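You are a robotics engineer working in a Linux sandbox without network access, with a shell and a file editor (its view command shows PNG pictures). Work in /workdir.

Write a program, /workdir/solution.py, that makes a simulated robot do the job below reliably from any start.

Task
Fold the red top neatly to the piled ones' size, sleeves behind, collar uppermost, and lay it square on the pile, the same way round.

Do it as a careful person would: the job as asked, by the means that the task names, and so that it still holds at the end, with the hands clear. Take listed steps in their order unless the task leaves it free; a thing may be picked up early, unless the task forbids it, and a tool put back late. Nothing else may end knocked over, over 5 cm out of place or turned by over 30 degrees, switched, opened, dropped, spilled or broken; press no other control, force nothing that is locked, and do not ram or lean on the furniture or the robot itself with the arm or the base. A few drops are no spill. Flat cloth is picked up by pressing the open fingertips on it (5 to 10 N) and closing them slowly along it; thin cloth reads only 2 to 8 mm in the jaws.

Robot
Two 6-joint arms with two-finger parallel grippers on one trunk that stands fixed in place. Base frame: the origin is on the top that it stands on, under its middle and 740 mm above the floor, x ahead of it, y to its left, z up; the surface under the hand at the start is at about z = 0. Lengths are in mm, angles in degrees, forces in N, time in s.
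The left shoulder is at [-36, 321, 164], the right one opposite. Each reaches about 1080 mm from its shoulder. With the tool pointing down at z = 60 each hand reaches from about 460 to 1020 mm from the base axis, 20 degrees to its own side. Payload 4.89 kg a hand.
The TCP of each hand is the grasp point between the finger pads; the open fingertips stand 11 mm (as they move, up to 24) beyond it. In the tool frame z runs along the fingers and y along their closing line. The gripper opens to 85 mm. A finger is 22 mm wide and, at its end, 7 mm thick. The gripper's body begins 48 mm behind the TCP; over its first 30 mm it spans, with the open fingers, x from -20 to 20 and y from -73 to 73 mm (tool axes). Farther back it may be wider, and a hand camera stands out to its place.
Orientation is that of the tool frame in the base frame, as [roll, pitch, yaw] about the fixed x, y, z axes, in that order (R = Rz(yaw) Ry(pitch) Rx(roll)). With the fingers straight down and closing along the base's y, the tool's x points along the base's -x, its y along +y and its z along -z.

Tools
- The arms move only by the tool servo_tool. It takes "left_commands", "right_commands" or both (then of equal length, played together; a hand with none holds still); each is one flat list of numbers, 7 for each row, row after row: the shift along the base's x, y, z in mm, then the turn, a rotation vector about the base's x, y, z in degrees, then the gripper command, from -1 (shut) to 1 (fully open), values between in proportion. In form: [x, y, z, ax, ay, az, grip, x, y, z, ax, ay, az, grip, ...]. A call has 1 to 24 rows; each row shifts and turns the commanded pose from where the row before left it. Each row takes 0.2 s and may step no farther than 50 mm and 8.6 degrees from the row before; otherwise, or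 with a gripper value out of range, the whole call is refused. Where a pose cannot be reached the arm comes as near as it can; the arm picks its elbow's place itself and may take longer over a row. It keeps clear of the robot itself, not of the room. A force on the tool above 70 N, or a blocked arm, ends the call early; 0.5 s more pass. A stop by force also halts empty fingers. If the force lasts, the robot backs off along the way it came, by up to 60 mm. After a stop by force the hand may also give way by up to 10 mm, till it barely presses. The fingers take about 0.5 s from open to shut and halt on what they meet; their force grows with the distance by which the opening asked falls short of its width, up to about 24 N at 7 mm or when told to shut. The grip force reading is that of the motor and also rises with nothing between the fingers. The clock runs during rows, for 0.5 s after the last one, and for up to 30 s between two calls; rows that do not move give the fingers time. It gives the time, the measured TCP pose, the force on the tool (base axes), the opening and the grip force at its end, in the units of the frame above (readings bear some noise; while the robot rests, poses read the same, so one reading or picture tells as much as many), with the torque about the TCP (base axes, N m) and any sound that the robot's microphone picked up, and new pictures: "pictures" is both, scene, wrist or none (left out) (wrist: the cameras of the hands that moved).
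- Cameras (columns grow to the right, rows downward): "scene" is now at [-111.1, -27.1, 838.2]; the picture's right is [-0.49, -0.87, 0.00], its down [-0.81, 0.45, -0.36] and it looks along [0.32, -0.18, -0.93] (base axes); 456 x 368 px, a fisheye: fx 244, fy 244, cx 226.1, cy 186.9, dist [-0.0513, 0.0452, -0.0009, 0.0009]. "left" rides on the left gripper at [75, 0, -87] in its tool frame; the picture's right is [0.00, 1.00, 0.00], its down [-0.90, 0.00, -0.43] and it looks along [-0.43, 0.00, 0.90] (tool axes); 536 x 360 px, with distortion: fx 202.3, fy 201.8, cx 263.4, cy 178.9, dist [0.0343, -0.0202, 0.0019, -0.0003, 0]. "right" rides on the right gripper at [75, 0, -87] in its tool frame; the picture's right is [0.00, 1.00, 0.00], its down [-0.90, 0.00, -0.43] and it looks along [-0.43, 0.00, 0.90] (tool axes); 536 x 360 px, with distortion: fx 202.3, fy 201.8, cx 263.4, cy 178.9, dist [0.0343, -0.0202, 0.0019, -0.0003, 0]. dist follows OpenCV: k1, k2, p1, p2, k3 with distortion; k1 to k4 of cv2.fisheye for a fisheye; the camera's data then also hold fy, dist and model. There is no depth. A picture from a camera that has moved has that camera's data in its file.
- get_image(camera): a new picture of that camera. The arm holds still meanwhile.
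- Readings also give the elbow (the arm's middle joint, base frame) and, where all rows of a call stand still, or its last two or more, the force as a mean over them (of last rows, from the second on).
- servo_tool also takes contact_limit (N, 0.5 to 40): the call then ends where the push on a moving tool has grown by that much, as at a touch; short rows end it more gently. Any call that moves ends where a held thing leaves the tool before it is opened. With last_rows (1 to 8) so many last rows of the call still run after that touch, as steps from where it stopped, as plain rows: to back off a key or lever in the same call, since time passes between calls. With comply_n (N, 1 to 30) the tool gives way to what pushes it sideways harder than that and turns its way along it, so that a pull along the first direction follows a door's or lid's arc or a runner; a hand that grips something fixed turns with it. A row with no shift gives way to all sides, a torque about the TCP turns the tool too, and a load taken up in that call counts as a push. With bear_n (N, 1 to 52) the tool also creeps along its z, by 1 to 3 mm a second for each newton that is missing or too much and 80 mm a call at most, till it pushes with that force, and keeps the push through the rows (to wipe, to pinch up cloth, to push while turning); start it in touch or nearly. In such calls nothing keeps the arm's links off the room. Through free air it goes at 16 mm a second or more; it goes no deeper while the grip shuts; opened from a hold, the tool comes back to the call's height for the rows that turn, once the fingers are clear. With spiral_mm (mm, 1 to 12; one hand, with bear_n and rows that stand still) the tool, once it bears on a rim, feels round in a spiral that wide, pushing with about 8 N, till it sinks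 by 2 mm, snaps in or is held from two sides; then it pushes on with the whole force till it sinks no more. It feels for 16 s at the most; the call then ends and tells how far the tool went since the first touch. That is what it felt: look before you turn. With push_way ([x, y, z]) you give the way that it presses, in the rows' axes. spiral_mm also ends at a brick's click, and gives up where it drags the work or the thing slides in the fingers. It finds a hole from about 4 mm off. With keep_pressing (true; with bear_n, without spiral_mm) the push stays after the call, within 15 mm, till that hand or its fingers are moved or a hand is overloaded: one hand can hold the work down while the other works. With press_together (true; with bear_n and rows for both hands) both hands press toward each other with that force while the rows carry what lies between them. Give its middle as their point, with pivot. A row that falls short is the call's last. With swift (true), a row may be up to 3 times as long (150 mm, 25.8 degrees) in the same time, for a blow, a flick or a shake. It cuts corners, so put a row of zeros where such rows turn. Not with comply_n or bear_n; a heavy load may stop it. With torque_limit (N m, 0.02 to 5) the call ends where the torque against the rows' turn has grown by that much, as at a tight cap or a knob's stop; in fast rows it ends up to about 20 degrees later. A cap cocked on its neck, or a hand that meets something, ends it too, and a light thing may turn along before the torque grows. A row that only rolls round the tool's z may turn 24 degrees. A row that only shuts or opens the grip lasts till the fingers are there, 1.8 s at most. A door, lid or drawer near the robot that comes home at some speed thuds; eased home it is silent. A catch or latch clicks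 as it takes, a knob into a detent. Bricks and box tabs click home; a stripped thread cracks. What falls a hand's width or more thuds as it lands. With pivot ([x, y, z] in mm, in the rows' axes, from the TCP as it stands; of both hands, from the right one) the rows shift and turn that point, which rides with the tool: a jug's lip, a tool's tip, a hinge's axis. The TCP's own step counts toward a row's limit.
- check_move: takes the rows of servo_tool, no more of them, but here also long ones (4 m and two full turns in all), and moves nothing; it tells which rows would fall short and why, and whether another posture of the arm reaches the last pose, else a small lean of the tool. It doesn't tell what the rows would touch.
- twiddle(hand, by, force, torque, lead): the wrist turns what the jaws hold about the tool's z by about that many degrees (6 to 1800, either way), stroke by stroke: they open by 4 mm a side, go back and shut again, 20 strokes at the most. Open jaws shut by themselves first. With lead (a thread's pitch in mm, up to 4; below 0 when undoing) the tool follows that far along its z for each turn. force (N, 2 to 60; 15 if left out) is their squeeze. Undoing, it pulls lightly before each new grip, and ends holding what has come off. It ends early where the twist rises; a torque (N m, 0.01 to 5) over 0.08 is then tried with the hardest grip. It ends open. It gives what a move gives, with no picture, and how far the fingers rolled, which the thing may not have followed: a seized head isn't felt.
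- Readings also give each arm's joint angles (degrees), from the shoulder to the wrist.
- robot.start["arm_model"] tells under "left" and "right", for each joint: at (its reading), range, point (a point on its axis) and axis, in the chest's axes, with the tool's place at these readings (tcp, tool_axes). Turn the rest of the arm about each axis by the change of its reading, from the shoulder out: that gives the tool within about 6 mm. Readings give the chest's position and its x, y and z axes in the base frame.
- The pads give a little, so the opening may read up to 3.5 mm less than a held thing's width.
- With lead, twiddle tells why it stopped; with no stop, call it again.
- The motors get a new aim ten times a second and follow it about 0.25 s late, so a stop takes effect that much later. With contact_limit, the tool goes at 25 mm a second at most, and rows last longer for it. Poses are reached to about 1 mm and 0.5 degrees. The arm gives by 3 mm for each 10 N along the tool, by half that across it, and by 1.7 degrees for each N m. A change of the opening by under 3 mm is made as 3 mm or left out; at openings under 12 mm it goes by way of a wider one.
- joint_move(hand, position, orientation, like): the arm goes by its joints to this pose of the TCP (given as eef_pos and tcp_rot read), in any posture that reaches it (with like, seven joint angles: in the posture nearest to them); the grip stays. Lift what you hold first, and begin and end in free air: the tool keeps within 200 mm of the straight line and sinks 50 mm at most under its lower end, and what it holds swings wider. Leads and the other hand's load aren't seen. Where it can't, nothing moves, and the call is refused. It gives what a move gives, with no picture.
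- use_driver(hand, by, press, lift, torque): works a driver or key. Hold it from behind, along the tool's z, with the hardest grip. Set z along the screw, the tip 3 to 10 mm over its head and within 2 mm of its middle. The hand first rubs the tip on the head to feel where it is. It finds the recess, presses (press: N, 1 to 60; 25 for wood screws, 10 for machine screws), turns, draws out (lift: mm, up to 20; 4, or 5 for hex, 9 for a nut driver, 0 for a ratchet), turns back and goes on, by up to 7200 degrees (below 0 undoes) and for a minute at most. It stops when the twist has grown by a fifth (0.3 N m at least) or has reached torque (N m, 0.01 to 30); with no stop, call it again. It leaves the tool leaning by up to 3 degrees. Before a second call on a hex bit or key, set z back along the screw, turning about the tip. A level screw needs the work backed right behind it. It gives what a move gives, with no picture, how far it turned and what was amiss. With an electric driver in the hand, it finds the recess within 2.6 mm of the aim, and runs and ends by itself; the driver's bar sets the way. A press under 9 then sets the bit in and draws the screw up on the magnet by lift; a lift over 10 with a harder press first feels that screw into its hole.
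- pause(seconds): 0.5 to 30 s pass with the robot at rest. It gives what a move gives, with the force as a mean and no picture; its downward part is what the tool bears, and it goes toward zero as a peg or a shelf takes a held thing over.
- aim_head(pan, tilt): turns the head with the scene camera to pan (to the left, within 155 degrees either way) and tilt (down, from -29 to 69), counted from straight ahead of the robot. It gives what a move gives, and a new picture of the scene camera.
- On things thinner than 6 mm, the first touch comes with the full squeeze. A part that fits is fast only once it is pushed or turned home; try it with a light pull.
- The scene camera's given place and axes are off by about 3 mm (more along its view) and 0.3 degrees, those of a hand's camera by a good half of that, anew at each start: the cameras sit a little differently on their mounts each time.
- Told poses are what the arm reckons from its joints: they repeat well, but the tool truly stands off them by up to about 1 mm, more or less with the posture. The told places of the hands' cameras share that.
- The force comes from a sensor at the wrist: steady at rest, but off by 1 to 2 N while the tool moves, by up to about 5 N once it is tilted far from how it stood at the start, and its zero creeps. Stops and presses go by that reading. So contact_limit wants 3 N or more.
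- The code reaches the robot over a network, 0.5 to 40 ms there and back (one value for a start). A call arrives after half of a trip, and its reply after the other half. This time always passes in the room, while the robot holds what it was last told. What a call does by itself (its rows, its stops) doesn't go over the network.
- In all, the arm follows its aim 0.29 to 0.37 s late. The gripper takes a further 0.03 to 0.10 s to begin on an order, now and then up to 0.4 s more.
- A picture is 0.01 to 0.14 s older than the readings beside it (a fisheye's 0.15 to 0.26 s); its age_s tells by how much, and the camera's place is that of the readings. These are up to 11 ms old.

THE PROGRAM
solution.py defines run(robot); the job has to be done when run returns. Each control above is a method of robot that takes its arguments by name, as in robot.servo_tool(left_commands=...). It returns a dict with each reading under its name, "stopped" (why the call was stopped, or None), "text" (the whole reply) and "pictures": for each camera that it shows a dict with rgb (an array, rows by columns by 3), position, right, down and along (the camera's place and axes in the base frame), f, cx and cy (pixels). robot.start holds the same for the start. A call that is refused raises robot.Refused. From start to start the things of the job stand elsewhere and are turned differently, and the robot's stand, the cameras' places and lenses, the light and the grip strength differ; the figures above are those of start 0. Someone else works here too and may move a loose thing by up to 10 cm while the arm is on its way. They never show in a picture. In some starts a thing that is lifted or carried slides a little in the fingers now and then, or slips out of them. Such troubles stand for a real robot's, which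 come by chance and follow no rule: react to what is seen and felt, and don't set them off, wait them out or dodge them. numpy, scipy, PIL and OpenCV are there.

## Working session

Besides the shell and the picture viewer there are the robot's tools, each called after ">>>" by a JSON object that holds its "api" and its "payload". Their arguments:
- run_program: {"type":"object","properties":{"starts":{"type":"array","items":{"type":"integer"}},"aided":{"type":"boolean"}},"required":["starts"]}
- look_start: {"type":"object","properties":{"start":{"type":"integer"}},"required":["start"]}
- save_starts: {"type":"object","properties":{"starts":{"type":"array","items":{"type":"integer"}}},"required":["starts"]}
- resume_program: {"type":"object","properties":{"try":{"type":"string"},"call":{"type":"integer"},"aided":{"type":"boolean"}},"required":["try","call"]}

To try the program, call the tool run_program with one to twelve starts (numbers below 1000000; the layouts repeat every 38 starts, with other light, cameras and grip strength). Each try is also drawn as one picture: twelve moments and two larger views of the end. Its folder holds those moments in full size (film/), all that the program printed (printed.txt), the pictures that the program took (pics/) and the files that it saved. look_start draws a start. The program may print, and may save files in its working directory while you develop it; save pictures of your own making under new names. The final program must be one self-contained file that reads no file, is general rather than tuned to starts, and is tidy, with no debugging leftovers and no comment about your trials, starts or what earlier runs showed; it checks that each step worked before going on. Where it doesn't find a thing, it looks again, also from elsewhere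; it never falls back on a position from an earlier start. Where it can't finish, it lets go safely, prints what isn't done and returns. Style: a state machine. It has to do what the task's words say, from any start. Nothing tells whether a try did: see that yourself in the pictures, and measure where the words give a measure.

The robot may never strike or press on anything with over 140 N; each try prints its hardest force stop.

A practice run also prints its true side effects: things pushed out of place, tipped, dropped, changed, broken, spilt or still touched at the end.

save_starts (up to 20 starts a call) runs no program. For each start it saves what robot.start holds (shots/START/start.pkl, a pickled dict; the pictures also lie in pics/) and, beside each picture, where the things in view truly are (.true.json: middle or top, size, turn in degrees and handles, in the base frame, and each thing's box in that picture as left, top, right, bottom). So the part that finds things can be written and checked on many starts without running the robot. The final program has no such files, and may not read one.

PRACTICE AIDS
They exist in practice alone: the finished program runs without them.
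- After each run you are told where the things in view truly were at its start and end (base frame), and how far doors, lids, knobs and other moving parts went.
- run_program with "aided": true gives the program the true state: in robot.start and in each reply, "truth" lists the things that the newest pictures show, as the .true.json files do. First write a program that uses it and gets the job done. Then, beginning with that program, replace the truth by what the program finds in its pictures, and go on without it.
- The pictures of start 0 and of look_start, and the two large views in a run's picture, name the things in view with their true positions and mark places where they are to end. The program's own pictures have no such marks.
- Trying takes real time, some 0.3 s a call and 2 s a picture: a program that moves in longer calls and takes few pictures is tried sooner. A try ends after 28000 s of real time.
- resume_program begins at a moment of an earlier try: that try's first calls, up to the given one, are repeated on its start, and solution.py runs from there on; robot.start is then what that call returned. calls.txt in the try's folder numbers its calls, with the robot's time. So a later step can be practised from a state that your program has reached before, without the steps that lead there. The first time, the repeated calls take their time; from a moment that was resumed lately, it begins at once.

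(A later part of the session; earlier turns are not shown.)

```bash
cd /workdir && ls src dev && wc -l src/*.py && cat src/a_base.py
```

```text
dev:
build.py
col.py
e1.py
e2.py
e3.py
e4.py
e5.py
e6.py
e7.py
fit.py
fit2.py
fit3.py
geo.py
kin.py
l.py
lib0.py
m0.png
m12.png
m24.png
m36.png
mo.py
mock.py
mock_more.py
mont.py
p1.py
rooms.py
src_013
st.py
stand.py
t1.py
t2.py
t3.py
t4.py
t5.py
tops.png
tops.py
tv.py
v.png
v2.png
var

src:
a_base.py
b_arms.py
c_see.py
d_job.py
z_dev.py
  421 src/a_base.py
  222 src/b_arms.py
  290 src/c_see.py
  462 src/d_job.py
   79 src/z_dev.py
 1474 total
"""Fold the red top and lay it on the pile.

The top is shaken out by hanging it from its cuffs and then from its hem, laid face
down, folded in at the sides and in half, and carried to the pile. Lengths are in mm
and angles in degrees, in the base frame.
"""
import functools
import itertools
from dataclasses import dataclass, field, replace

import cv2
import numpy as np
from scipy import ndimage
from scipy.spatial.transform import Rotation

# The top, lying flat.
BODY_LENGTH, HEM_WIDTH, CHEST_WIDTH = 415.0, 283.0, 330.0

LEFT, RIGHT = 'left', 'right'
HANDS = (LEFT, RIGHT)
SIDE = {LEFT: 1, RIGHT: -1}
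OTHER = {LEFT: RIGHT, RIGHT: LEFT}


class Setback(Exception):
    """A step did not work."""


# ---------------------------------------------------------------- plane geometry

def toward(angle):
    return np.array([np.cos(np.radians(angle)), np.sin(np.radians(angle))])


def heading(vector):
    return float(np.degrees(np.arctan2(vector[1], vector[0])))


def wrap(angle, near=0.0, period=360.0):
    return (angle - near + period / 2) % period - period / 2 + near


def length(vector):
    return np.linalg.norm(vector, axis=-1)


def at(xy, z):
    return np.array([xy[0], xy[1], z], float)


@dataclass
class Frame:
    """Axes on the table: `along` the heading and `across` it, to the left."""
    origin: np.ndarray
    heading: float

    @property
    def axes(self):
        return np.array([toward(self.heading), toward(self.heading + 90)])

    def place(self, along, across=0.0):
        return self.origin + np.stack(np.broadcast_arrays(along, across), -1) @ self.axes

    def local(self, xy):
        return (np.asarray(xy)[..., :2] - self.origin) @ self.axes.T

    def moved(self, along=0.0, across=0.0, turn=0.0):
        return Frame(self.place(along, across), self.heading + turn)


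# ---------------------------------------------------------------- model of the robot

ARM_BASE = np.array([60.0, 420.0, 164.0])
SHOULDER_SWEEP, FREE_PAN = 224.0, 150.0
UPPER_ARM, FOREARM, WRIST_LINK, TOOL_LENGTH = 425.0, 392.0, 100.0, 242.0
RADIUS = dict(fingers=32, body=56, flange=52, camera=32, wrist=60, knuckle=60, forearm=55,
              elbow=75, upper=78, shoulder=88, base=92, pole=28, foot=45)
TRUNK = dict(pole=((0, 0, 100), (-160, 0, 800)), foot=((-45, 0, 60), (45, 0, 60)))
HAND_PARTS = ('fingers', 'body', 'flange', 'camera', 'wrist', 'knuckle')
SELF_PAIRS = (list(itertools.product(HAND_PARTS, ('upper', 'shoulder', 'base')))
              + list(itertools.product(('fingers', 'body', 'camera'), ('forearm',)))
              + list(itertools.product(HAND_PARTS + ('forearm', 'elbow', 'upper'), ('pole',)))
              + list(itertools.product(HAND_PARTS, ('foot',))))
ARM_PAIRS = (list(itertools.product(HAND_PARTS + ('forearm', 'elbow'), repeat=2))
             + list(itertools.product(HAND_PARTS + ('forearm',), ('upper', 'shoulder', 'base')))
             + list(itertools.product(('upper', 'shoulder'), ('body', 'wrist', 'knuckle', 'forearm'))))


def finger_reach(width):
    """How far the fingertips stand beyond the TCP at this opening."""
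    return np.sqrt(57.5 ** 2 - (width / 2 - 5) ** 2) - 33.2


def tool_turn(yaw, leans):
    """Fingers down and closing across `yaw`, the wrist then tipped toward each lean."""
    leans = np.atleast_2d(leans)
    tip = Rotation.from_rotvec(np.c_[-leans[:, 1], leans[:, 0], 0 * leans[:, 0]], degrees=True)
    return tip.as_matrix() @ Rotation.from_euler('yz', [180, yaw], degrees=True).as_matrix()


def tcp_for(point, turns, width, standoff=0.0):
    """The TCP that puts the lowest corner of the fingertips at the height of `point`."""
    tcp = point - turns[..., 2] * (finger_reach(width) + standoff)
    tcp[..., 2] += 11 * abs(turns[..., 2, 0]) + (width / 2 + 3) * abs(turns[..., 2, 1])
    return tcp


def dot(a, b):
    return a[0] * b[0] + a[1] * b[1] + a[2] * b[2]


def link_distance(one, two):
    u, v, w = one[1] - one[0], two[1] - two[0], one[0] - two[0]
    uu, uv, vv, uw, vw = dot(u, u), dot(u, v), dot(v, v), dot(u, w), dot(v, w)
    s = np.clip((uv * vw - vv * uw) / (uu * vv - uv * uv + 1), 0, 1)
    t = np.clip((uv * s + vw) / vv, 0, 1)
    s = np.clip((uv * t - uw) / uu, 0, 1)
    gap = w + s * u - t * v
    return np.sqrt(dot(gap, gap))


def posture(hand, tcps, turns):
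    """Joint angles, room left in the joints (mm) and link segments for many tool poses."""
    mirror = np.array([[1], [SIDE[hand]], [1]], np.float32)
    tcp, x, z = (v.T.astype(np.float32) * mirror for v in (tcps, turns[:, :, 0], turns[:, :, 2]))
    base, up = ARM_BASE.astype(np.float32)[:, None], np.float32([[0], [0], [1]])
    wrist = tcp - TOOL_LENGTH * z
    radius = np.hypot(*(wrist - base)[:2])
    pan = -np.arctan2(wrist[1] - base[1], wrist[0] - base[0]) - np.arcsin(np.minimum(134 / radius, 1))
    ahead = np.array([np.cos(pan), -np.sin(pan), 0 * pan])
    outward = np.array([np.sin(pan), np.cos(pan), 0 * pan])
    link = np.cross(z, outward, axis=0)
    sine = np.sqrt(dot(link, link))
    link = link / (sine + 1e-6)
    knuckle = wrist - WRIST_LINK * link
    far, high = dot(knuckle - base, ahead), knuckle[2] - base[2]
    span = np.hypot(far, high)
    bend = np.arccos(np.clip((span ** 2 - UPPER_ARM ** 2 - FOREARM ** 2) / (2 * UPPER_ARM * FOREARM), -1, 1))
    lift = np.arctan2(far, high) - np.arctan2(FOREARM * np.sin(bend), UPPER_ARM + FOREARM * np.cos(bend))
    elbow = base + UPPER_ARM * (np.sin(lift) * ahead + np.cos(lift) * up)
    joints = np.degrees([pan, lift, bend, np.arctan2(link[2], dot(link, ahead)) + lift + bend,
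                         np.arctan2(sine, dot(z, outward)),
                         np.arctan2(dot(np.cross(link, x, axis=0), z), -dot(link, x))])
    joints[3] = wrap(joints[3], 103)
    room = np.min([radius - 160, UPPER_ARM + FOREARM - 5 - span, 3 * (160 - joints[2]),
                   3 * (joints[1] + 90), 3 * (165 - abs(joints[3] - 103)),
                   3 * (78 - abs(joints[4] - 90)), 3 * (174 - abs(joints[5]))], 0)
    camera, shoulder, hub = tcp + 75 * x, base - 138 * outward, base + 0 * tcp
    links = dict(fingers=(tcp + 15 * z, tcp - 50 * z), body=(tcp - 60 * z, tcp - 130 * z),
                 flange=(tcp - 170 * z, wrist), camera=(camera - 87 * z, camera - 95 * z),
                 wrist=(wrist, knuckle), knuckle=(knuckle, knuckle + 127 * outward),
                 forearm=(knuckle + 127 * outward, elbow - 7 * outward),
                 elbow=(elbow - 138 * outward, elbow - 7 * outward),
                 upper=(shoulder, elbow - 138 * outward), shoulder=(hub, shoulder),
                 base=(hub, hub * (1 - up)))
    return joints, room, {name: np.array(ends) * mirror for name, ends in links.items()}


def clearance(one, two, pairs, enough=40.0):
    """The least gap between the given pairs of links; gaps wider than `enough` are not told apart."""
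    boxes = [{name: (ends.min((0, 2)), ends.max((0, 2))) for name, ends in links.items()} for links in (one, two)]
    gap = np.full(one['wrist'].shape[-1], enough)
    for a, b in pairs:
        apart = np.maximum(boxes[0][a][0] - boxes[1][b][1], boxes[1][b][0] - boxes[0][a][1])
        if length(np.maximum(apart, 0)) < RADIUS[a] + RADIUS[b] + enough:
            gap = np.minimum(gap, link_distance(one[a], two[b]) - RADIUS[a] - RADIUS[b])
    return gap


# ---------------------------------------------------------------- the room

@dataclass
class Edge:
    """An edge of the table; `normal` points off it."""
    normal: np.ndarray
    offset: float
    walled: bool = False

    def inside(self, xy):
        return self.offset - np.asarray(xy) @ self.normal


@dataclass
class Pile:
    """The top of the pile; the frame's heading runs from the fold to the collar."""
    frame: Frame
    length: float
    width: float
    height: float

    def distance(self, xy):
        beyond = abs(self.frame.local(xy)) - [self.length / 2, self.width / 2]
        return length(np.maximum(beyond, 0)) + np.minimum(beyond.max(-1), 0)


@dataclass
class Room:
    edges: list = field(default_factory=list)
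    pile: Pile = None
    pan_limit: dict = field(default_factory=lambda: dict.fromkeys(HANDS, FREE_PAN))

    def on_table(self, xy):
        return np.min([edge.inside(xy) for edge in self.edges], 0)

    def off_robot(self, xy):
        xy = np.asarray(xy)
        foot = np.hypot(xy[..., 0] - np.clip(xy[..., 0], -45, 45), xy[..., 1]) - RADIUS['foot']
        return np.minimum(foot, np.hypot(xy[..., 0] - ARM_BASE[0], abs(xy[..., 1]) - ARM_BASE[1]) - 85)

    def free(self, xy):
        """Distance from a place on the table to whatever bounds the work space."""
        return np.min([self.on_table(xy), self.off_robot(xy), self.pile.distance(xy), 400 - abs(xy[..., 1])], 0)

    def gap(self, hand, joints, links):
        gaps = [4 * (self.pan_limit[hand] - joints[0])]
        for name, radius in (('body', 28), ('flange', 48), ('camera', 26), ('wrist', 58), ('knuckle', 58)):
            for end in links[name]:
                gap = end[2] - radius
                if self.pile is not None:
                    beside = np.maximum(self.pile.distance(end[:2].T), 0)
                    gap = np.minimum(gap, np.hypot(beside, np.maximum(end[2] - self.pile.height, 0)) - radius)
                gaps.append(gap)
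        for edge in self.edges:
            if edge.walled:
                gaps += [edge.inside(links[name][1][:2].T) + 25 - RADIUS[name]
                         for name in HAND_PARTS + ('elbow', 'upper')]
        return np.min(gaps, 0)


# ---------------------------------------------------------------- motion planning

LEVEL, FREE, ANY = 'level', 'free', 'any'
LEAN_GRID = np.array([(7.5 * i + 3.75 * (j % 2), 6.5 * j) for i in range(-12, 13) for j in range(-13, 14)])
LEAN_GRID = LEAN_GRID[length(LEAN_GRID) < 84]


@dataclass
class Way:
    """A waypoint of the fingertips. The planner picks the wrist's lean: with the closing
    line LEVEL, moderately FREE, or ANY, and near the `liked` one; a vector fixes it. With a
    standoff the fingers point at the place from that far away. No rows: a point passed on the way."""
    point: np.ndarray
    yaw: float
    lean: object = FREE
    width: float = 0.0
    speed: float = 48.0
    rows: int = 1
    standoff: float = 0.0
    liked: object = None

    def pose(self):
        turn = tool_turn(self.yaw, self.lean)[0]
        return tcp_for(self.point, turn, self.width, self.standoff), turn

    def raised(self, height, **changes):
        return replace(self, point=self.point + [0, 0, height], **changes)

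    def leans(self):
        if not isinstance(self.lean, str):
            return np.atleast_2d(self.lean).astype(float)
        if self.lean == LEVEL:
            return np.arange(-60, 66, 5)[:, None] * toward(self.yaw)
        return LEAN_GRID if self.lean == ANY else LEAN_GRID[length(LEAN_GRID) < 62]


def refine(tracks, spacing=90.0, turn=30.0):
    """Add waypoints, in step for both hands, so that none lies far from the one before."""
    fine = {hand: [ways[0]] for hand, ways in tracks.items()}
    for i in range(1, len(next(iter(tracks.values())))):
        legs = {hand: ways[i - 1:i + 1] for hand, ways in tracks.items()}
        parts = int(np.ceil(max(max(length(b.point - a.point) / spacing, abs(b.yaw - a.yaw) / turn, 1)
                                for a, b in legs.values())))
        for hand, (a, b) in legs.items():
            lean = ANY if any(isinstance(w.lean, str) and w.lean == ANY for w in (a, b)) else FREE
            fine[hand] += [Way(a.point + (b.point - a.point) * f, a.yaw + (b.yaw - a.yaw) * f, lean,
                               a.width + (b.width - a.width) * f, b.speed, 0)
                           for f in np.arange(1, parts) / parts] + [b]
    return fine


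def tightness(gap):
    return (np.maximum(22 - gap, 0) / 8) ** 2 + 30 * np.maximum(4 - gap, 0) ** 0.5


class Track:
    """All the leans that one hand may take along its waypoints, and what each costs."""

    def __init__(self, room, hand, ways):
        self.hand, self.ways = hand, ways
        leans = [way.leans() for way in ways]
        turns = [tool_turn(way.yaw, lean) for way, lean in zip(ways, leans)]
        tcps = np.concatenate([tcp_for(way.point, turn, way.width, way.standoff)
                               for way, turn in zip(ways, turns)])
        stage = np.repeat(np.arange(len(ways)), [len(lean) for lean in leans])
        strain = np.concatenate([length(lean) / 40 if way.liked is None else length(lean - way.liked) / 14
                                 for way, lean in zip(ways, leans)])
        leans, turns = np.concatenate(leans), np.concatenate(turns)
        joints, slack, links = posture(hand, tcps, turns)
        trunk = {name: np.float32(ends)[:, :, None] for name, ends in TRUNK.items()}
        gap = np.min([slack, room.gap(hand, joints, links), clearance(links, {**links, **trunk}, SELF_PAIRS)], 0)
        best = np.array([gap[stage == i].max() for i in range(len(ways))])
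        keep = gap >= np.minimum(best[stage] - 20, 0)
        self.stage, self.leans, self.gap, self.joints = stage[keep], leans[keep], gap[keep], joints.T[keep]
        self.links = {name: ends[..., keep] for name, ends in links.items()}
        self.cost = strain[keep] ** 2 + 2 * turns[keep, 2, 1] ** 2 + tightness(self.gap)
        self.groups = [np.flatnonzero(self.stage == i) for i in range(len(ways))]

    def steps(self):
        return [self.step_cost(a, b) for a, b in zip(self.groups, self.groups[1:])]

    def step_cost(self, a, b):
        tip = ((self.leans[a, None] - self.leans[b]) ** 2).sum(-1)
        jump = abs(self.joints[a, None, 3::2] - self.joints[b, 3::2]).max(-1)
        return tip / 200 + np.maximum(jump - 60, 0) ** 2 / 20

    def solve(self, rival=None):
        """The cheapest choice of leans, given the other arm's links at each waypoint."""
        cost, gap = self.cost, self.gap
        if rival is not None:
            stage = np.minimum(self.stage, rival['wrist'].shape[-1] - 1)
            apart = clearance(self.links, {name: ends[..., stage] for name, ends in rival.items()}, ARM_PAIRS)
            cost, gap = cost + tightness(apart), np.minimum(gap, apart)
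        total, back = cost[self.groups[0]], []
        for step, group in zip(self.steps, self.groups[1:]):
            through = total[:, None] + step
            back.append(through.argmin(0))
            total = through.min(0) + cost[group]
        choice = [total.argmin()]
        for pointers in reversed(back):
            choice.append(pointers[choice[-1]])
        picks = np.array([group[i] for group, i in zip(self.groups, reversed(choice))])
        wraps = len(picks) > 1 and abs(np.diff(self.joints[picks], axis=0)).max() > 120
        return Plan({self.hand: [replace(way, lean=self.leans[i]) for way, i in zip(self.ways, picks)]},
                    total.min(), -99.0 if wraps else gap[picks].min(),
                    {name: ends[..., picks] for name, ends in self.links.items()})


@dataclass
class Plan:
    ways: dict
    cost: float
    gap: float
    links: dict = None

    @property
    def sound(self):
        return self.gap > -4


def plan_together(left, right):
    """Let two tracks give way to each other in turn."""
    best = None
    for first, second in ((left, right), (right, left)):
        two = second.solve(first.solve().links)
        one = first.solve(two.links)
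        two = second.solve(one.links)
        plan = Plan({**one.ways, **two.ways}, one.cost + two.cost, min(one.gap, two.gap))
        if best is None or plan.cost < best.cost:
            best = plan
        if best.gap > 10:
            break
    return best


def flipped(ways, turn):
    return [replace(way, yaw=way.yaw + turn) for way in ways]


def plan_tracks(room, tracks, rival=None, flips=(0,)):
    """Plan the tracks of one or both hands; `flips` are the turns of the grip to try."""
    options = {hand: [Track(room, hand, flipped(ways, turn)) for turn in flips] for hand, ways in tracks.items()}
    if len(options) == 1:
        return min((track.solve(rival) for track in next(iter(options.values()))), key=lambda plan: plan.cost)
    alone = {track: track.solve().cost for hand in HANDS for track in options[hand]}
    best = None
    for pair in sorted(itertools.product(options[LEFT], options[RIGHT]), key=lambda p: alone[p[0]] + alone[p[1]]):
        if best is None or alone[pair[0]] + alone[pair[1]] < 0.8 * best.cost:
            plan = plan_together(*pair)
            best = plan if best is None or plan.cost < best.cost else best
    return best


class Places:
    """Chooses where on the table a step is done."""

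    GRID = np.mgrid[40:860:20, -440:480:20].reshape(2, -1).T.astype(float)

    def __init__(self, room):
        self.room = room
        cells = np.mgrid[0:881:40, -480:481:40]
        leans = np.array([size * toward(way) for size in (15, 35, 55) for way in range(0, 360, 45)])
        self.effort = {}
        for hand in HANDS:
            track = Track(room, hand, [Way(at(xy, 0), -90 * SIDE[hand], leans) for xy in cells.reshape(2, -1).T])
            self.effort[hand] = np.reshape([track.cost[group].min() for group in track.groups], cells.shape[1:])

    def reach(self, hand, xy):
        """Roughly how hard it is for a hand to work at places on the table."""
        return ndimage.map_coordinates(np.minimum(self.effort[hand], 200), ((xy + [0, 480]) / 40).T, order=1, cval=200)

    def choose(self, needs, headings, poses, bias=None, tries=5):
        """The best frame and its cost. `needs` lists (along, across, room wanted, weight);
        `poses(frame)` lists the key poses of the hands there."""
        needs, found = np.array(needs, float), []
        for angle in headings:
            origin = Frame(np.zeros(2), angle)
            free = self.room.free(self.GRID[:, None] + origin.place(needs[:, 0], needs[:, 1]))
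            cramp = (needs[:, 3] * (np.maximum(needs[:, 2] - free, 0) / 10) ** 2).max(1)
            cramp = cramp + (0 if bias is None else bias(self.GRID, angle))
            rough = cramp + sum(self.reach(hand, self.GRID + way.point[:2]) / (1 + way.point[2] / 100)
                                for pose in poses(origin) for hand, way in pose.items())
            for _ in range(2):
                i = rough.argmin()
                found.append((rough[i], cramp[i], Frame(self.GRID[i], angle)))
                rough = np.where(length(self.GRID - self.GRID[i]) < 35, np.inf, rough)
        rated = [(cramp + sum(plan_tracks(self.room, {hand: [way] for hand, way in pose.items()}, flips=(0, 180)).cost
                              for pose in poses(frame)), frame)
                 for _, cramp, frame in sorted(found, key=lambda option: option[0])[:tries]]
        cost, frame = min(rated, key=lambda option: option[0])
        return frame, cost
```

```bash
cd /workdir && cat src/b_arms.py
```

```text
# ---------------------------------------------------------------- moving the hands

OPEN, FAST = 85.0, 120.0
TRAVEL_HEIGHT = 115.0
HOLDS = 0.6  # a wider opening of shut fingers means that they hold cloth


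def way_of(tcp, turn, width):
    """The waypoint that stands for a tool pose."""
    back = -turn[:, 2]
    lean = np.degrees(np.arccos(np.clip(back[2], -1, 1))) * toward(heading(back))
    upright = tool_turn(0, lean)[0].T @ turn
    return Way(tcp - tcp_for(np.zeros(3), turn, width), -heading(upright[:, 0]), lean, width)


def blend(ways, times, time):
    """The tool pose and opening at a moment of a planned path."""
    point, yaw, lean, width = (np.array([np.interp(time, times, column) for column in np.atleast_2d(values.T)])
                               for values in (np.array([getattr(way, name) for way in ways], float)
                                              for name in ('point', 'yaw', 'lean', 'width')))
    return (*Way(point, yaw[0], lean, width[0]).pose(), width[0])


def step_between(one, two):
    return np.r_[two[0] - one[0], Rotation.from_matrix(two[1] @ one[1].T).as_rotvec(degrees=True)]


def rows_needed(step, speed):
    return max(length(step[:3]) / speed, length(step[3:]) / (8.4 * max(1, speed / 48)))


def sample(paths):
    """Rows of servo_tool along the planned paths of one or both hands."""
    lead = next(iter(paths.values()))
    poses = {hand: [way.pose() for way in ways] for hand, ways in paths.items()}
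    times = np.cumsum([0] + [max(rows_needed(step_between(*p[i - 1:i + 1]), lead[i].speed) + 1e-6
                                 for p in poses.values()) for i in range(1, len(lead))])
    stops = [0] + [i for i in range(1, len(lead)) if lead[i].rows or i == len(lead) - 1]
    rows = {hand: [] for hand in paths}
    for start, end in zip(stops, stops[1:]):
        for count in itertools.count(max(lead[end].rows, int(np.ceil(times[end] - times[start] - 0.15)), 1)):
            part = {}
            for hand, ways in paths.items():
                marks = [blend(ways, times, t) for t in np.linspace(times[start], times[end], count + 1)]
                part[hand] = [np.r_[step_between(a, b), b[2] / 42.5 - 1] for a, b in zip(marks, marks[1:])]
            if all(rows_needed(row[:6], 146) <= 1 for new in part.values() for row in new):
                break
        for hand in paths:
            rows[hand] += part[hand]
    return rows


class Arms:
    """Plans and plays moves, and keeps the commanded poses and the newest readings."""

    def __init__(self, robot, room):
        self.robot, self.room = robot, room
        self.reading, self.pictures = robot.start, {}
        self.here, self.holding = {}, set()
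        for hand in HANDS:
            self.settle(hand, min(self.opening(hand), OPEN))

    def opening(self, hand):
        return self.reading[hand + '_width']

    def measured(self, hand):
        return (np.array(self.reading[hand + '_eef_pos'], float),
                Rotation.from_euler('xyz', self.reading[hand + '_tcp_rot'], degrees=True).as_matrix())

    def settle(self, hand, width):
        """Go on from where the hand really is."""
        way = way_of(*self.measured(hand), width)
        self.here[hand] = replace(way, yaw=wrap(way.yaw, self.here.get(hand, way).yaw))

    def links(self, hand):
        tcp, turn = self.here[hand].pose()
        return posture(hand, tcp[None], turn[None])[2]

    def rival(self, hands):
        return self.links(OTHER[next(iter(hands))]) if len(hands) == 1 else None

    def plan(self, tracks, flips=(0,)):
        return plan_tracks(self.room, refine(tracks), self.rival(tracks), flips)

    def plan_on(self, tracks):
        """Plan from where the hands are."""
        return self.plan({hand: [self.here[hand], *ways] for hand, ways in tracks.items()})

    def play(self, paths, pictures=None, **options):
        """Move through waypoints with fixed leans. Tells why the move was stopped, if it was."""
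        rows = sample({hand: [self.here[hand], *ways] for hand, ways in paths.items()})
        count = len(next(iter(rows.values())))
        for first in range(0, count, 24):
            call = {hand + '_commands': np.ravel(part[first:first + 24]).tolist() for hand, part in rows.items()}
            if any(rows_needed(row[:6], 48) > 1.01 for part in rows.values() for row in part[first:first + 24]):
                call['swift'] = True
            if pictures and first + 24 >= count:
                call['pictures'] = pictures
            self.reading = self.robot.servo_tool(**call, **options)
            self.pictures = self.reading.get('pictures') or {}
            if self.reading['stopped']:
                break
        stopped = self.reading['stopped']
        for hand, ways in paths.items():
            self.here[hand] = replace(ways[-1], rows=1, liked=None)
            astray = length(self.measured(hand)[0] - ways[-1].pose()[0])
            if self.reading['stopped'] or astray > 15:
                note('ASTRAY', hand, round(astray), ways[-1].point, ways[-1].lean)  #D
                self.settle(hand, ways[-1].width)
                stopped = stopped or 'the arm fell short'
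        if any(self.opening(hand) < HOLDS for hand in self.holding):
            self.holding = {hand for hand in self.holding if self.opening(hand) >= HOLDS}
            raise Setback('the cloth slipped out of the fingers')
        return stopped

    def run(self, paths, pictures=None):
        stopped = self.play(paths, pictures)
        if stopped:
            raise Setback(f'a move was stopped: {stopped}')

    def follow(self, plan, pictures=None):
        explain(self, plan)  #D
        if plan.gap < -14:
            raise Setback('there is no room for a move')
        self.run({hand: ways[1:] for hand, ways in plan.ways.items()}, pictures)

    def carry(self, tracks, pictures=None):
        self.follow(self.plan_on(tracks), pictures)

    def routes(self, hand, goal, detour):
        """Ways to a goal through free air: up, across and down, turning either way round."""
        start = self.here[hand]
        rise, arrive = (way.raised(max(TRAVEL_HEIGHT - way.point[2], 0), lean=ANY, width=goal.width,
                                   speed=FAST, rows=0) for way in (start, goal))
        arrive = arrive if arrive.point[2] > goal.point[2] else replace(arrive, lean=goal.lean)
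        rise = rise if rise.point[2] > start.point[2] else replace(rise, lean=start.lean, width=start.width)
        near = wrap(goal.yaw, start.yaw)
        for yaw in (near, near - np.copysign(360, near - start.yaw)):
            middle = (rise.point + arrive.point) / 2 if detour is None else detour * [1, SIDE[hand], 1]
            yield [replace(rise, width=start.width),
                   Way(middle, (start.yaw + yaw) / 2, ANY, goal.width, FAST, 0),
                   replace(arrive, yaw=yaw), replace(goal, yaw=yaw, speed=FAST, rows=1)]

    def route(self, goals):
        best = None
        for detour in (None, np.array([480.0, 260.0, 330.0])):
            tracks = {}
            for hand, goal in goals.items():
                options = []
                for ways in self.routes(hand, goal, detour):
                    plan = plan_tracks(self.room, refine({hand: [self.here[hand], *ways]}))
                    options.append((plan.cost, ways))
                    if plan.gap > 0:
                        break
                tracks[hand] = min(options, key=lambda option: option[0])[1]
            plan = self.plan_on(tracks)
            best = plan if best is None or plan.cost < best.cost else best
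            if best.sound:
                break
        return best

    def travel(self, goals, pictures=None):
        """Bring empty hands to their goals, one after the other if they would meet."""
        plan = self.route(goals)
        if plan.sound or len(goals) == 1:
            return self.follow(plan, pictures)
        for hand in sorted(goals, key=lambda h: self.route({h: goals[h]}).cost):
            self.follow(self.route({hand: goals[hand]}), pictures)

    def rest(self, hand):
        return Way(np.array([450.0, 470.0 * SIDE[hand], 330.0]), 0.0, (0.0, 0.0), self.here[hand].width)

    def resting_links(self, hand):
        tcp, turn = self.rest(hand).pose()
        return posture(hand, tcp[None], turn[None])[2]

    def park(self, hands=HANDS, pictures=None):
        self.travel({hand: self.rest(hand) for hand in hands}, pictures)

    def view(self, hand, point, distance, yaw, flips=(0, 180)):
        """A pose from which the hand's camera has a point in the middle of its free view."""
        goal = Way(point, yaw, FREE, OPEN, standoff=distance - 100)
        way = plan_tracks(self.room, {hand: [goal]}, self.links(OTHER[hand]), flips).ways[hand][0]
        return way_of(*way.pose(), OPEN)

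    def pinch(self, grips):
        """Set the open fingertips on the cloth at the planned grips and shut them."""
        idle = {hand: self.rest(hand) for hand in HANDS if hand not in grips and hand not in self.holding}
        self.travel({**idle, **{hand: way.raised(45) for hand, way in grips.items()}})
        grips = {hand: replace(way, speed=48, rows=1) for hand, way in grips.items()}
        self.here.update({hand: replace(self.here[hand], yaw=way.yaw) for hand, way in grips.items()})
        self.run({hand: [way.raised(10), way, way, replace(way, width=0)] for hand, way in grips.items()})
        self.holding |= {hand for hand in grips if self.opening(hand) >= HOLDS}
        if not self.holding >= set(grips):
            raise Setback('a pinch caught no cloth')

    def pinch_for(self, grips, tracks):
        """Pinch in such a way that the arms can go on along the tracks; gives the plan for these."""
        plan = self.plan({hand: [grips[hand], *tracks[hand]] for hand in grips}, (0, 180))
        if not plan.sound:
            explain(self, plan)  #D
        if plan.gap < -14:
            raise Setback('the cloth lies out of reach')
        self.pinch({hand: ways[0] for hand, ways in plan.ways.items()})
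        return plan

    def release(self, hands, width=24.0, height=70.0, pictures=None):
        """Open a little and draw the fingers out upward."""
        self.holding -= set(hands)
        opened = {hand: replace(self.here[hand], width=width, speed=48) for hand in hands}
        self.carry({hand: [way.raised(0.5), way.raised(0.5), way.raised(30, rows=0), way.raised(height, lean=ANY)]
                    for hand, way in opened.items()}, pictures)

    def look(self, camera):
        if camera not in self.pictures:
            self.pictures = {**self.pictures, **self.robot.get_image(camera=camera)['pictures']}
        return self.pictures[camera]

    def aim_head(self, pan, tilt):
        self.pictures = self.robot.aim_head(pan=pan, tilt=tilt)['pictures']
```

```bash
cd /workdir && cat src/c_see.py
```

```text
# ---------------------------------------------------------------- seeing

PILE_HEIGHT = 50.0
FINGER_ROW = 0.56  # below this share of a hand camera's picture the fingers are in the way


def project(camera, points):
    """Pixel columns and rows of points; far off the picture for those out of view."""
    ray = np.asarray(points, float) - camera['position']
    x, y, z = (ray @ np.asarray(camera[axis]) for axis in ('right', 'down', 'along'))
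    k = camera['dist']
    if camera['model'] == 'fisheye':
        radius = np.hypot(x, y) + 1e-9
        angle = np.arctan2(radius, z)
        scale = angle * np.polyval([*k[3::-1], 1], angle ** 2) / radius
        u, v, visible = x * scale, y * scale, angle < 1.3
    else:
        x, y = x / np.maximum(z, 1), y / np.maximum(z, 1)
        r2 = np.minimum(x * x + y * y, 9)
        scale = np.polyval([k[4], k[1], k[0], 1], r2)
        u = x * scale + 2 * k[2] * x * y + k[3] * (r2 + 2 * x * x)
        v = y * scale + k[2] * (r2 + 2 * y * y) + 2 * k[3] * x * y
        visible = (z > 1) & (r2 < 3.3)
    return (np.where(visible, camera['cx'] + camera['f'] * u, -1e3).astype(np.float32),
            np.where(visible, camera['cy'] + camera['fy'] * v, -1e3).astype(np.float32))


def open_view(arms, name):
    """The pixels of a camera that the robot does not hide."""
    camera = arms.look(name)
    clear = np.ones(camera['rgb'].shape[:2], np.uint8)
    if name != 'scene':
        clear[int(FINGER_ROW * len(clear)):] = 0
    links = [(part, ends[..., 0]) for hand in HANDS if hand != name for part, ends in arms.links(hand).items()]
    for part, ends in links + [(part, np.array(ends)) for part, ends in TRUNK.items()]:
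        points = np.linspace(*ends, 14)
        for u, v, distance in zip(*project(camera, points), length(points - camera['position'])):
            if u > -900 and distance > 200:
                cv2.circle(clear, (int(u), int(v)), int(0.9 * RADIUS[part] * camera['f'] / distance), 0, -1)
    return clear


def tints(rgb):
    """Redness and blueness as log ratios to green, and the log of green."""
    red, green, blue = np.log(np.moveaxis(np.maximum(rgb, 0).astype(np.float32), -1, 0) + 4)
    return np.stack([red - green, blue - green, green], -1)


def table_tint(arms, name, clear):
    """The tints of the bare table in a camera's newest picture."""
    camera = arms.look(name)
    xy = np.mgrid[-100:900:12, -500:500:12].reshape(2, -1).T
    xy = xy[arms.room.on_table(xy) > 20] if arms.room.edges else xy[length(xy - [150, 0]) < 260]
    u, v = (np.round(c).astype(int) for c in project(camera, np.c_[xy, np.zeros(len(xy))]))
    inside = (u >= 0) & (v >= 0) & (u < clear.shape[1]) & (v < clear.shape[0])
    u, v = u[inside], v[inside]
    samples = tints(camera['rgb'][v, u][clear[v, u] > 0])
    grey = samples[(abs(samples[:, 0] + 0.06) < 0.2) & (abs(samples[:, 1]) < 0.17)]
    return np.median(grey, 0) if len(grey) > 10 else np.array([-0.06, 0.0, 4.6])


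class Sheet:
    """A camera's newest picture as seen from straight above, on a grid in a frame.

    Rows run along the frame and columns across it; tints are relative to the table."""

    def __init__(self, arms, name, frame, along, across, step, height=0.0):
        self.frame, self.step = frame, step
        self.along, self.across = np.arange(*along, step), np.arange(*across, step)
        self.xy = frame.place(self.along[:, None], self.across)
        camera, clear = arms.look(name), open_view(arms, name)
        pixels = project(camera, np.dstack([self.xy, np.full(self.xy.shape[:2], height)]))
        self.seen = cv2.remap(clear, *pixels, cv2.INTER_NEAREST) > 0
        self.rgb = cv2.remap(camera['rgb'].astype(np.float32), *pixels, cv2.INTER_CUBIC)
        self.tint = tints(self.rgb) - table_tint(arms, name, clear)
        self.on_table = arms.room.on_table(self.xy) > 0 if arms.room.edges else self.seen
        self.in_front = (self.xy[..., 0] > -60) & (abs(self.xy[..., 1]) < 520)

    def filled_from(self, other):
        """Take what this view does not show from another view on the same grid."""
        self.tint = np.where(self.seen[..., None], self.tint, other.tint)
        self.rgb = np.where(self.seen[..., None], self.rgb, other.rgb)
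        self.seen = self.seen | other.seen
        return self

    def smooth(self, sigma):
        return np.moveaxis(cv2.GaussianBlur(self.tint, (0, 0), max(sigma / self.step, 0.5)), -1, 0)

    def red(self):
        redness, blueness, _ = self.smooth(1.2)
        return self.largest((redness > 0.42) & (blueness > -0.22) & self.seen & self.on_table & self.in_front, 5)

    def blue(self):
        redness, blueness, _ = self.smooth(1.5)
        return self.largest((blueness > 0.16) & (redness < -0.05) & (redness > -0.6) & self.seen & self.on_table, 9)

    def disc(self, diameter):
        size = 2 * int(diameter / self.step / 2) + 1
        return cv2.getStructuringElement(cv2.MORPH_ELLIPSE, (size, size))

    def largest(self, mask, speck):
        mask = cv2.morphologyEx(mask.astype(np.uint8), cv2.MORPH_CLOSE, self.disc(speck))
        labels, count = ndimage.label(cv2.morphologyEx(mask, cv2.MORPH_OPEN, self.disc(speck)))
        if not count:
            return labels > 0
        return ndimage.binary_fill_holes(labels == np.bincount(labels.flat)[1:].argmax() + 1)

    def read(self, image, xy):
        """The values of an image on this grid at places on the table."""
        cells = (self.frame.local(xy) - [self.along[0], self.across[0]]) / self.step
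        return ndimage.map_coordinates(image.astype(np.float32), np.moveaxis(cells, -1, 0), order=1)

    def area(self, mask):
        return mask.sum() * self.step ** 2

    def outline(self, mask):
        """The border of a region as points one step apart, anticlockwise seen from above."""
        contour = max(cv2.findContours(mask.astype(np.uint8), cv2.RETR_EXTERNAL, cv2.CHAIN_APPROX_NONE)[0], key=len)
        points = ndimage.gaussian_filter1d(self.xy[contour[:, 0, 1], contour[:, 0, 0]], 1.0, axis=0, mode='wrap')
        points = np.r_[points, points[:1]]
        run = np.r_[0, np.cumsum(length(np.diff(points, axis=0)))]
        return np.column_stack([np.interp(np.arange(0, run[-1], self.step), run, c) for c in points.T])


BASE = Frame(np.zeros(2), 0.0)


def overview(arms, height=0.0):
    return Sheet(arms, 'scene', BASE, (-400, 1000), (-900, 700), 4, height)


def find_edges(sheet):
    """The table's edges, from its wooden rim; the window stands behind the brightest one."""
    redness, blueness, brightness = sheet.smooth(2)
    wood = (redness > 0.14) & (redness < 0.7) & (blueness < -0.13) & sheet.seen
    bare = (abs(redness) < 0.13) & (abs(blueness) < 0.11) & sheet.seen
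    rows, columns = np.nonzero(wood & ~cv2.morphologyEx(wood.astype(np.uint8), cv2.MORPH_OPEN, sheet.disc(38)).astype(bool))

    def shifted(image, shift):
        i, j = np.round(shift / sheet.step).astype(int)
        return image[np.clip(rows + i, 0, image.shape[0] - 1), np.clip(columns + j, 0, image.shape[1] - 1)]

    def rim(angle):
        normal = toward(angle)
        offsets = sheet.xy[rows, columns] @ normal
        votes = shifted(bare, -24 * normal) & shifted(bare, -60 * normal) & (offsets > 10)
        counts = ndimage.uniform_filter1d(np.bincount((offsets[votes] / 4).astype(int), minlength=4) * 3.0, 3)
        return counts.max(), 4 * counts.argmax() + 2, votes & (abs(offsets - 4 * counts.argmax()) < 14)

    first = max(np.arange(0, 360, 0.5), key=lambda angle: rim(angle)[0])
    edges, light = [], []
    for angle in first + np.arange(0, 360, 90):
        count, offset, votes = rim(angle)
        if count > 110:
            edges.append(Edge(toward(angle), offset - 4.0))
            light.append(np.median(shifted(brightness, 90 * toward(angle))[votes]))
    if edges and max(light) > 0.15:
        edges[int(np.argmax(light))].walled = True
    return edges


def find_spindle(sheet):
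    """Where the spindle of the brush stand rises from its teal plate; None without a stand."""
    redness, blueness, _ = sheet.smooth(3)
    plate = sheet.largest((redness < -0.45) & (abs(blueness) < 0.2) & sheet.seen & sheet.on_table, 12)
    if sheet.area(plate) > 3000:
        return np.array(cv2.minAreaRect(sheet.xy[plate].astype(np.float32))[0])
    return None


def pan_limit(hand, spindle):
    """How far a shoulder may swing inward before it meets the spindle."""
    if spindle is not None:
        away = spindle * [1, SIDE[hand]] - ARM_BASE[:2]
        if length(away) < SHOULDER_SWEEP and away[0] < 0:
            return heading(-away[::-1]) - 17.5
    return FREE_PAN


def fit_rectangle(sheet, mask, near):
    """Frame, length and width of the rectangle that fits a region, headed within 45 degrees of `near`."""
    border = sheet.outline(mask)
    rough = cv2.minAreaRect(border.astype(np.float32))
    frame = Frame(np.array(rough[0]), wrap(rough[2], near, 90))
    for _ in range(2):
        local = frame.local(border)
        half, sides, slopes = abs(local).max(0), [], []
        for axis, sign in itertools.product((0, 1), (-1, 1)):
            on = (sign * local[:, axis] > 0.4 * half[axis]) & (abs(local[:, 1 - axis]) < 0.7 * half[1 - axis])
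            if on.sum() < 5:
                return frame, 2 * half[0], 2 * half[1]
            sides.append(np.median(local[on, axis]))
            slopes.append(np.polyfit(local[on, 1 - axis], local[on, axis], 1)[0] * (2 * axis - 1))
        frame = frame.moved((sides[0] + sides[1]) / 2, (sides[2] + sides[3]) / 2, np.degrees(np.median(slopes)))
    return frame, sides[1] - sides[0] + sheet.step, sides[3] - sides[2] + sheet.step


def seam_darkness(sheet, frame, alongs, acrosses, radii, half=36.0):
    """How dark the clearest thin arc is that has its lowest point at one of the given places."""
    light = cv2.GaussianBlur(np.log(np.maximum(sheet.rgb, 0).sum(-1) + 10), (0, 0), 1.3 / sheet.step)
    along, across, radius = (grid.reshape(-1, 1) for grid in np.meshgrid(alongs, acrosses, radii))
    angle = np.linspace(-half, half, 25) / radius
    on, inside, outside = (sheet.read(light, frame.place(along + radius - (radius + off) * np.cos(angle),
                                                         across + (radius + off) * np.sin(angle)))
                           for off in (0, -5, 5))
    darkness = np.clip(np.minimum(inside, outside) - on, -0.04, 0.04).mean(1)
    note('   seam', 1000 * darkness.max(), *[g[darkness.argmax(), 0] for g in (along, across, radius)])  #D
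    return darkness.max()


def find_pile(sheet, near):
    """The top of the pile, headed toward its collar, and how much clearer that is than any other side."""
    mask = sheet.blue()
    if not 24000 < sheet.area(mask) < 52000:
        return None, 0.0
    frame, *size = fit_rectangle(sheet, mask, near)
    seams = [seam_darkness(sheet, frame.moved(turn=90 * quarter), np.arange(18, 44, 1.5), np.arange(-12, 13, 3), (46, 52, 58))
             for quarter in range(4)]
    quarter = int(np.argmax(seams))
    pile = Pile(frame.moved(turn=90 * quarter), size[quarter % 2], size[1 - quarter % 2], PILE_HEIGHT)
    return pile, seams[quarter] - sorted(seams)[-2]


def find_tip(sheet, mask, away):
    """Where to pinch the end of the cloth that lies farthest from `away`, its heading, and the end."""
    points = sheet.xy[mask]
    end = points[length(points - away).argmax()]
    near, farther = (points[length(points - end) < reach].mean(0) for reach in (48, 110))
    return near, heading(farther - near), end


def find_corners(sheet, mask, leg=36.0):
    """The outward corners of a region's border, with its directions before and after each."""
    border = sheet.outline(mask)
    count = int(leg / sheet.step)
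    before, after = border - np.roll(border, count, 0), np.roll(border, -count, 0) - border
    turn = wrap(np.degrees(np.arctan2(after[:, 1], after[:, 0]) - np.arctan2(before[:, 1], before[:, 0])))
    peaks = np.flatnonzero((turn == ndimage.maximum_filter1d(turn, count, mode='wrap')) & (turn > 32))
    return border, peaks, turn


def find_hem(sheet, mask):
    """The hem as a frame in its middle that heads into the cloth, its width, and how ill it fits."""
    border, peaks, turn = find_corners(sheet, mask)
    best = None
    for i, j in itertools.permutations(peaks, 2):
        width = length(border[j] - border[i])
        run = (j - i) % len(border)
        if not 0.68 * HEM_WIDTH < width < 1.1 * HEM_WIDTH or run * sheet.step > 1.35 * width:
            continue
        frame = Frame((border[i] + border[j]) / 2, heading(border[j] - border[i]) + 90)
        edge = frame.local(np.roll(border, -i, 0)[:run])
        misfit = (((width - HEM_WIDTH) / 18) ** 2 + np.mean(edge[:, 0] ** 2) / 150
                  + ((turn[i] - 82) / 28) ** 2 + ((turn[j] - 82) / 28) ** 2)
        if best is None or misfit < best[2]:
            best = frame, width, misfit
    return best


def border_run(sheet, mask, frame, across, reach):
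    """How far the region runs on along the frame from its origin, at places across it."""
    along = np.arange(0, reach, 1.0)
    inside = sheet.read(mask, frame.place(along[:, None], across)) > 0.5
    return np.cumprod(inside, 0).sum(0).astype(float)


def find_neck(sheet, mask, start):
    """A frame between the collar's tips, which lie some way along `start`, and how ill the outline fits."""
    across = np.arange(-84, 85, 3.0)
    shape = np.where(abs(across) < 50, -16 * (1 - (across / 50) ** 2), -0.55 * np.maximum(abs(across) - 54, 0))
    best = None
    for shift in np.arange(-60, 61, 2.0):
        above = border_run(sheet, mask, start, across + shift, 200) - shape
        slope, top = np.polyfit(across, above, 1)
        slope = np.clip(slope, -0.2, 0.2)
        misfit = np.std(above - slope * across)
        if top > 25 and (best is None or misfit < best[1]):
            best = start.moved(top, shift, -np.degrees(np.arctan(slope))), misfit
    return best or (start, np.inf)


def front_shows(sheet, mask, neck):
    """Above 0 if the collar's seam runs deep as on the front, below 0 if shallow as on the back."""
    bottom = np.median(border_run(sheet, mask, neck.moved(-70), np.arange(-12, 13, 3.0), 100)) - 70
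    across = np.arange(-9, 10, 3)
    front = seam_darkness(sheet, neck.moved(bottom), np.arange(-44, -28, 1.0), across, (52, 60, 70))
    back = seam_darkness(sheet, neck.moved(bottom), np.arange(-25, -14, 1.0), across, (80, 100, 130))
    return front - back
```

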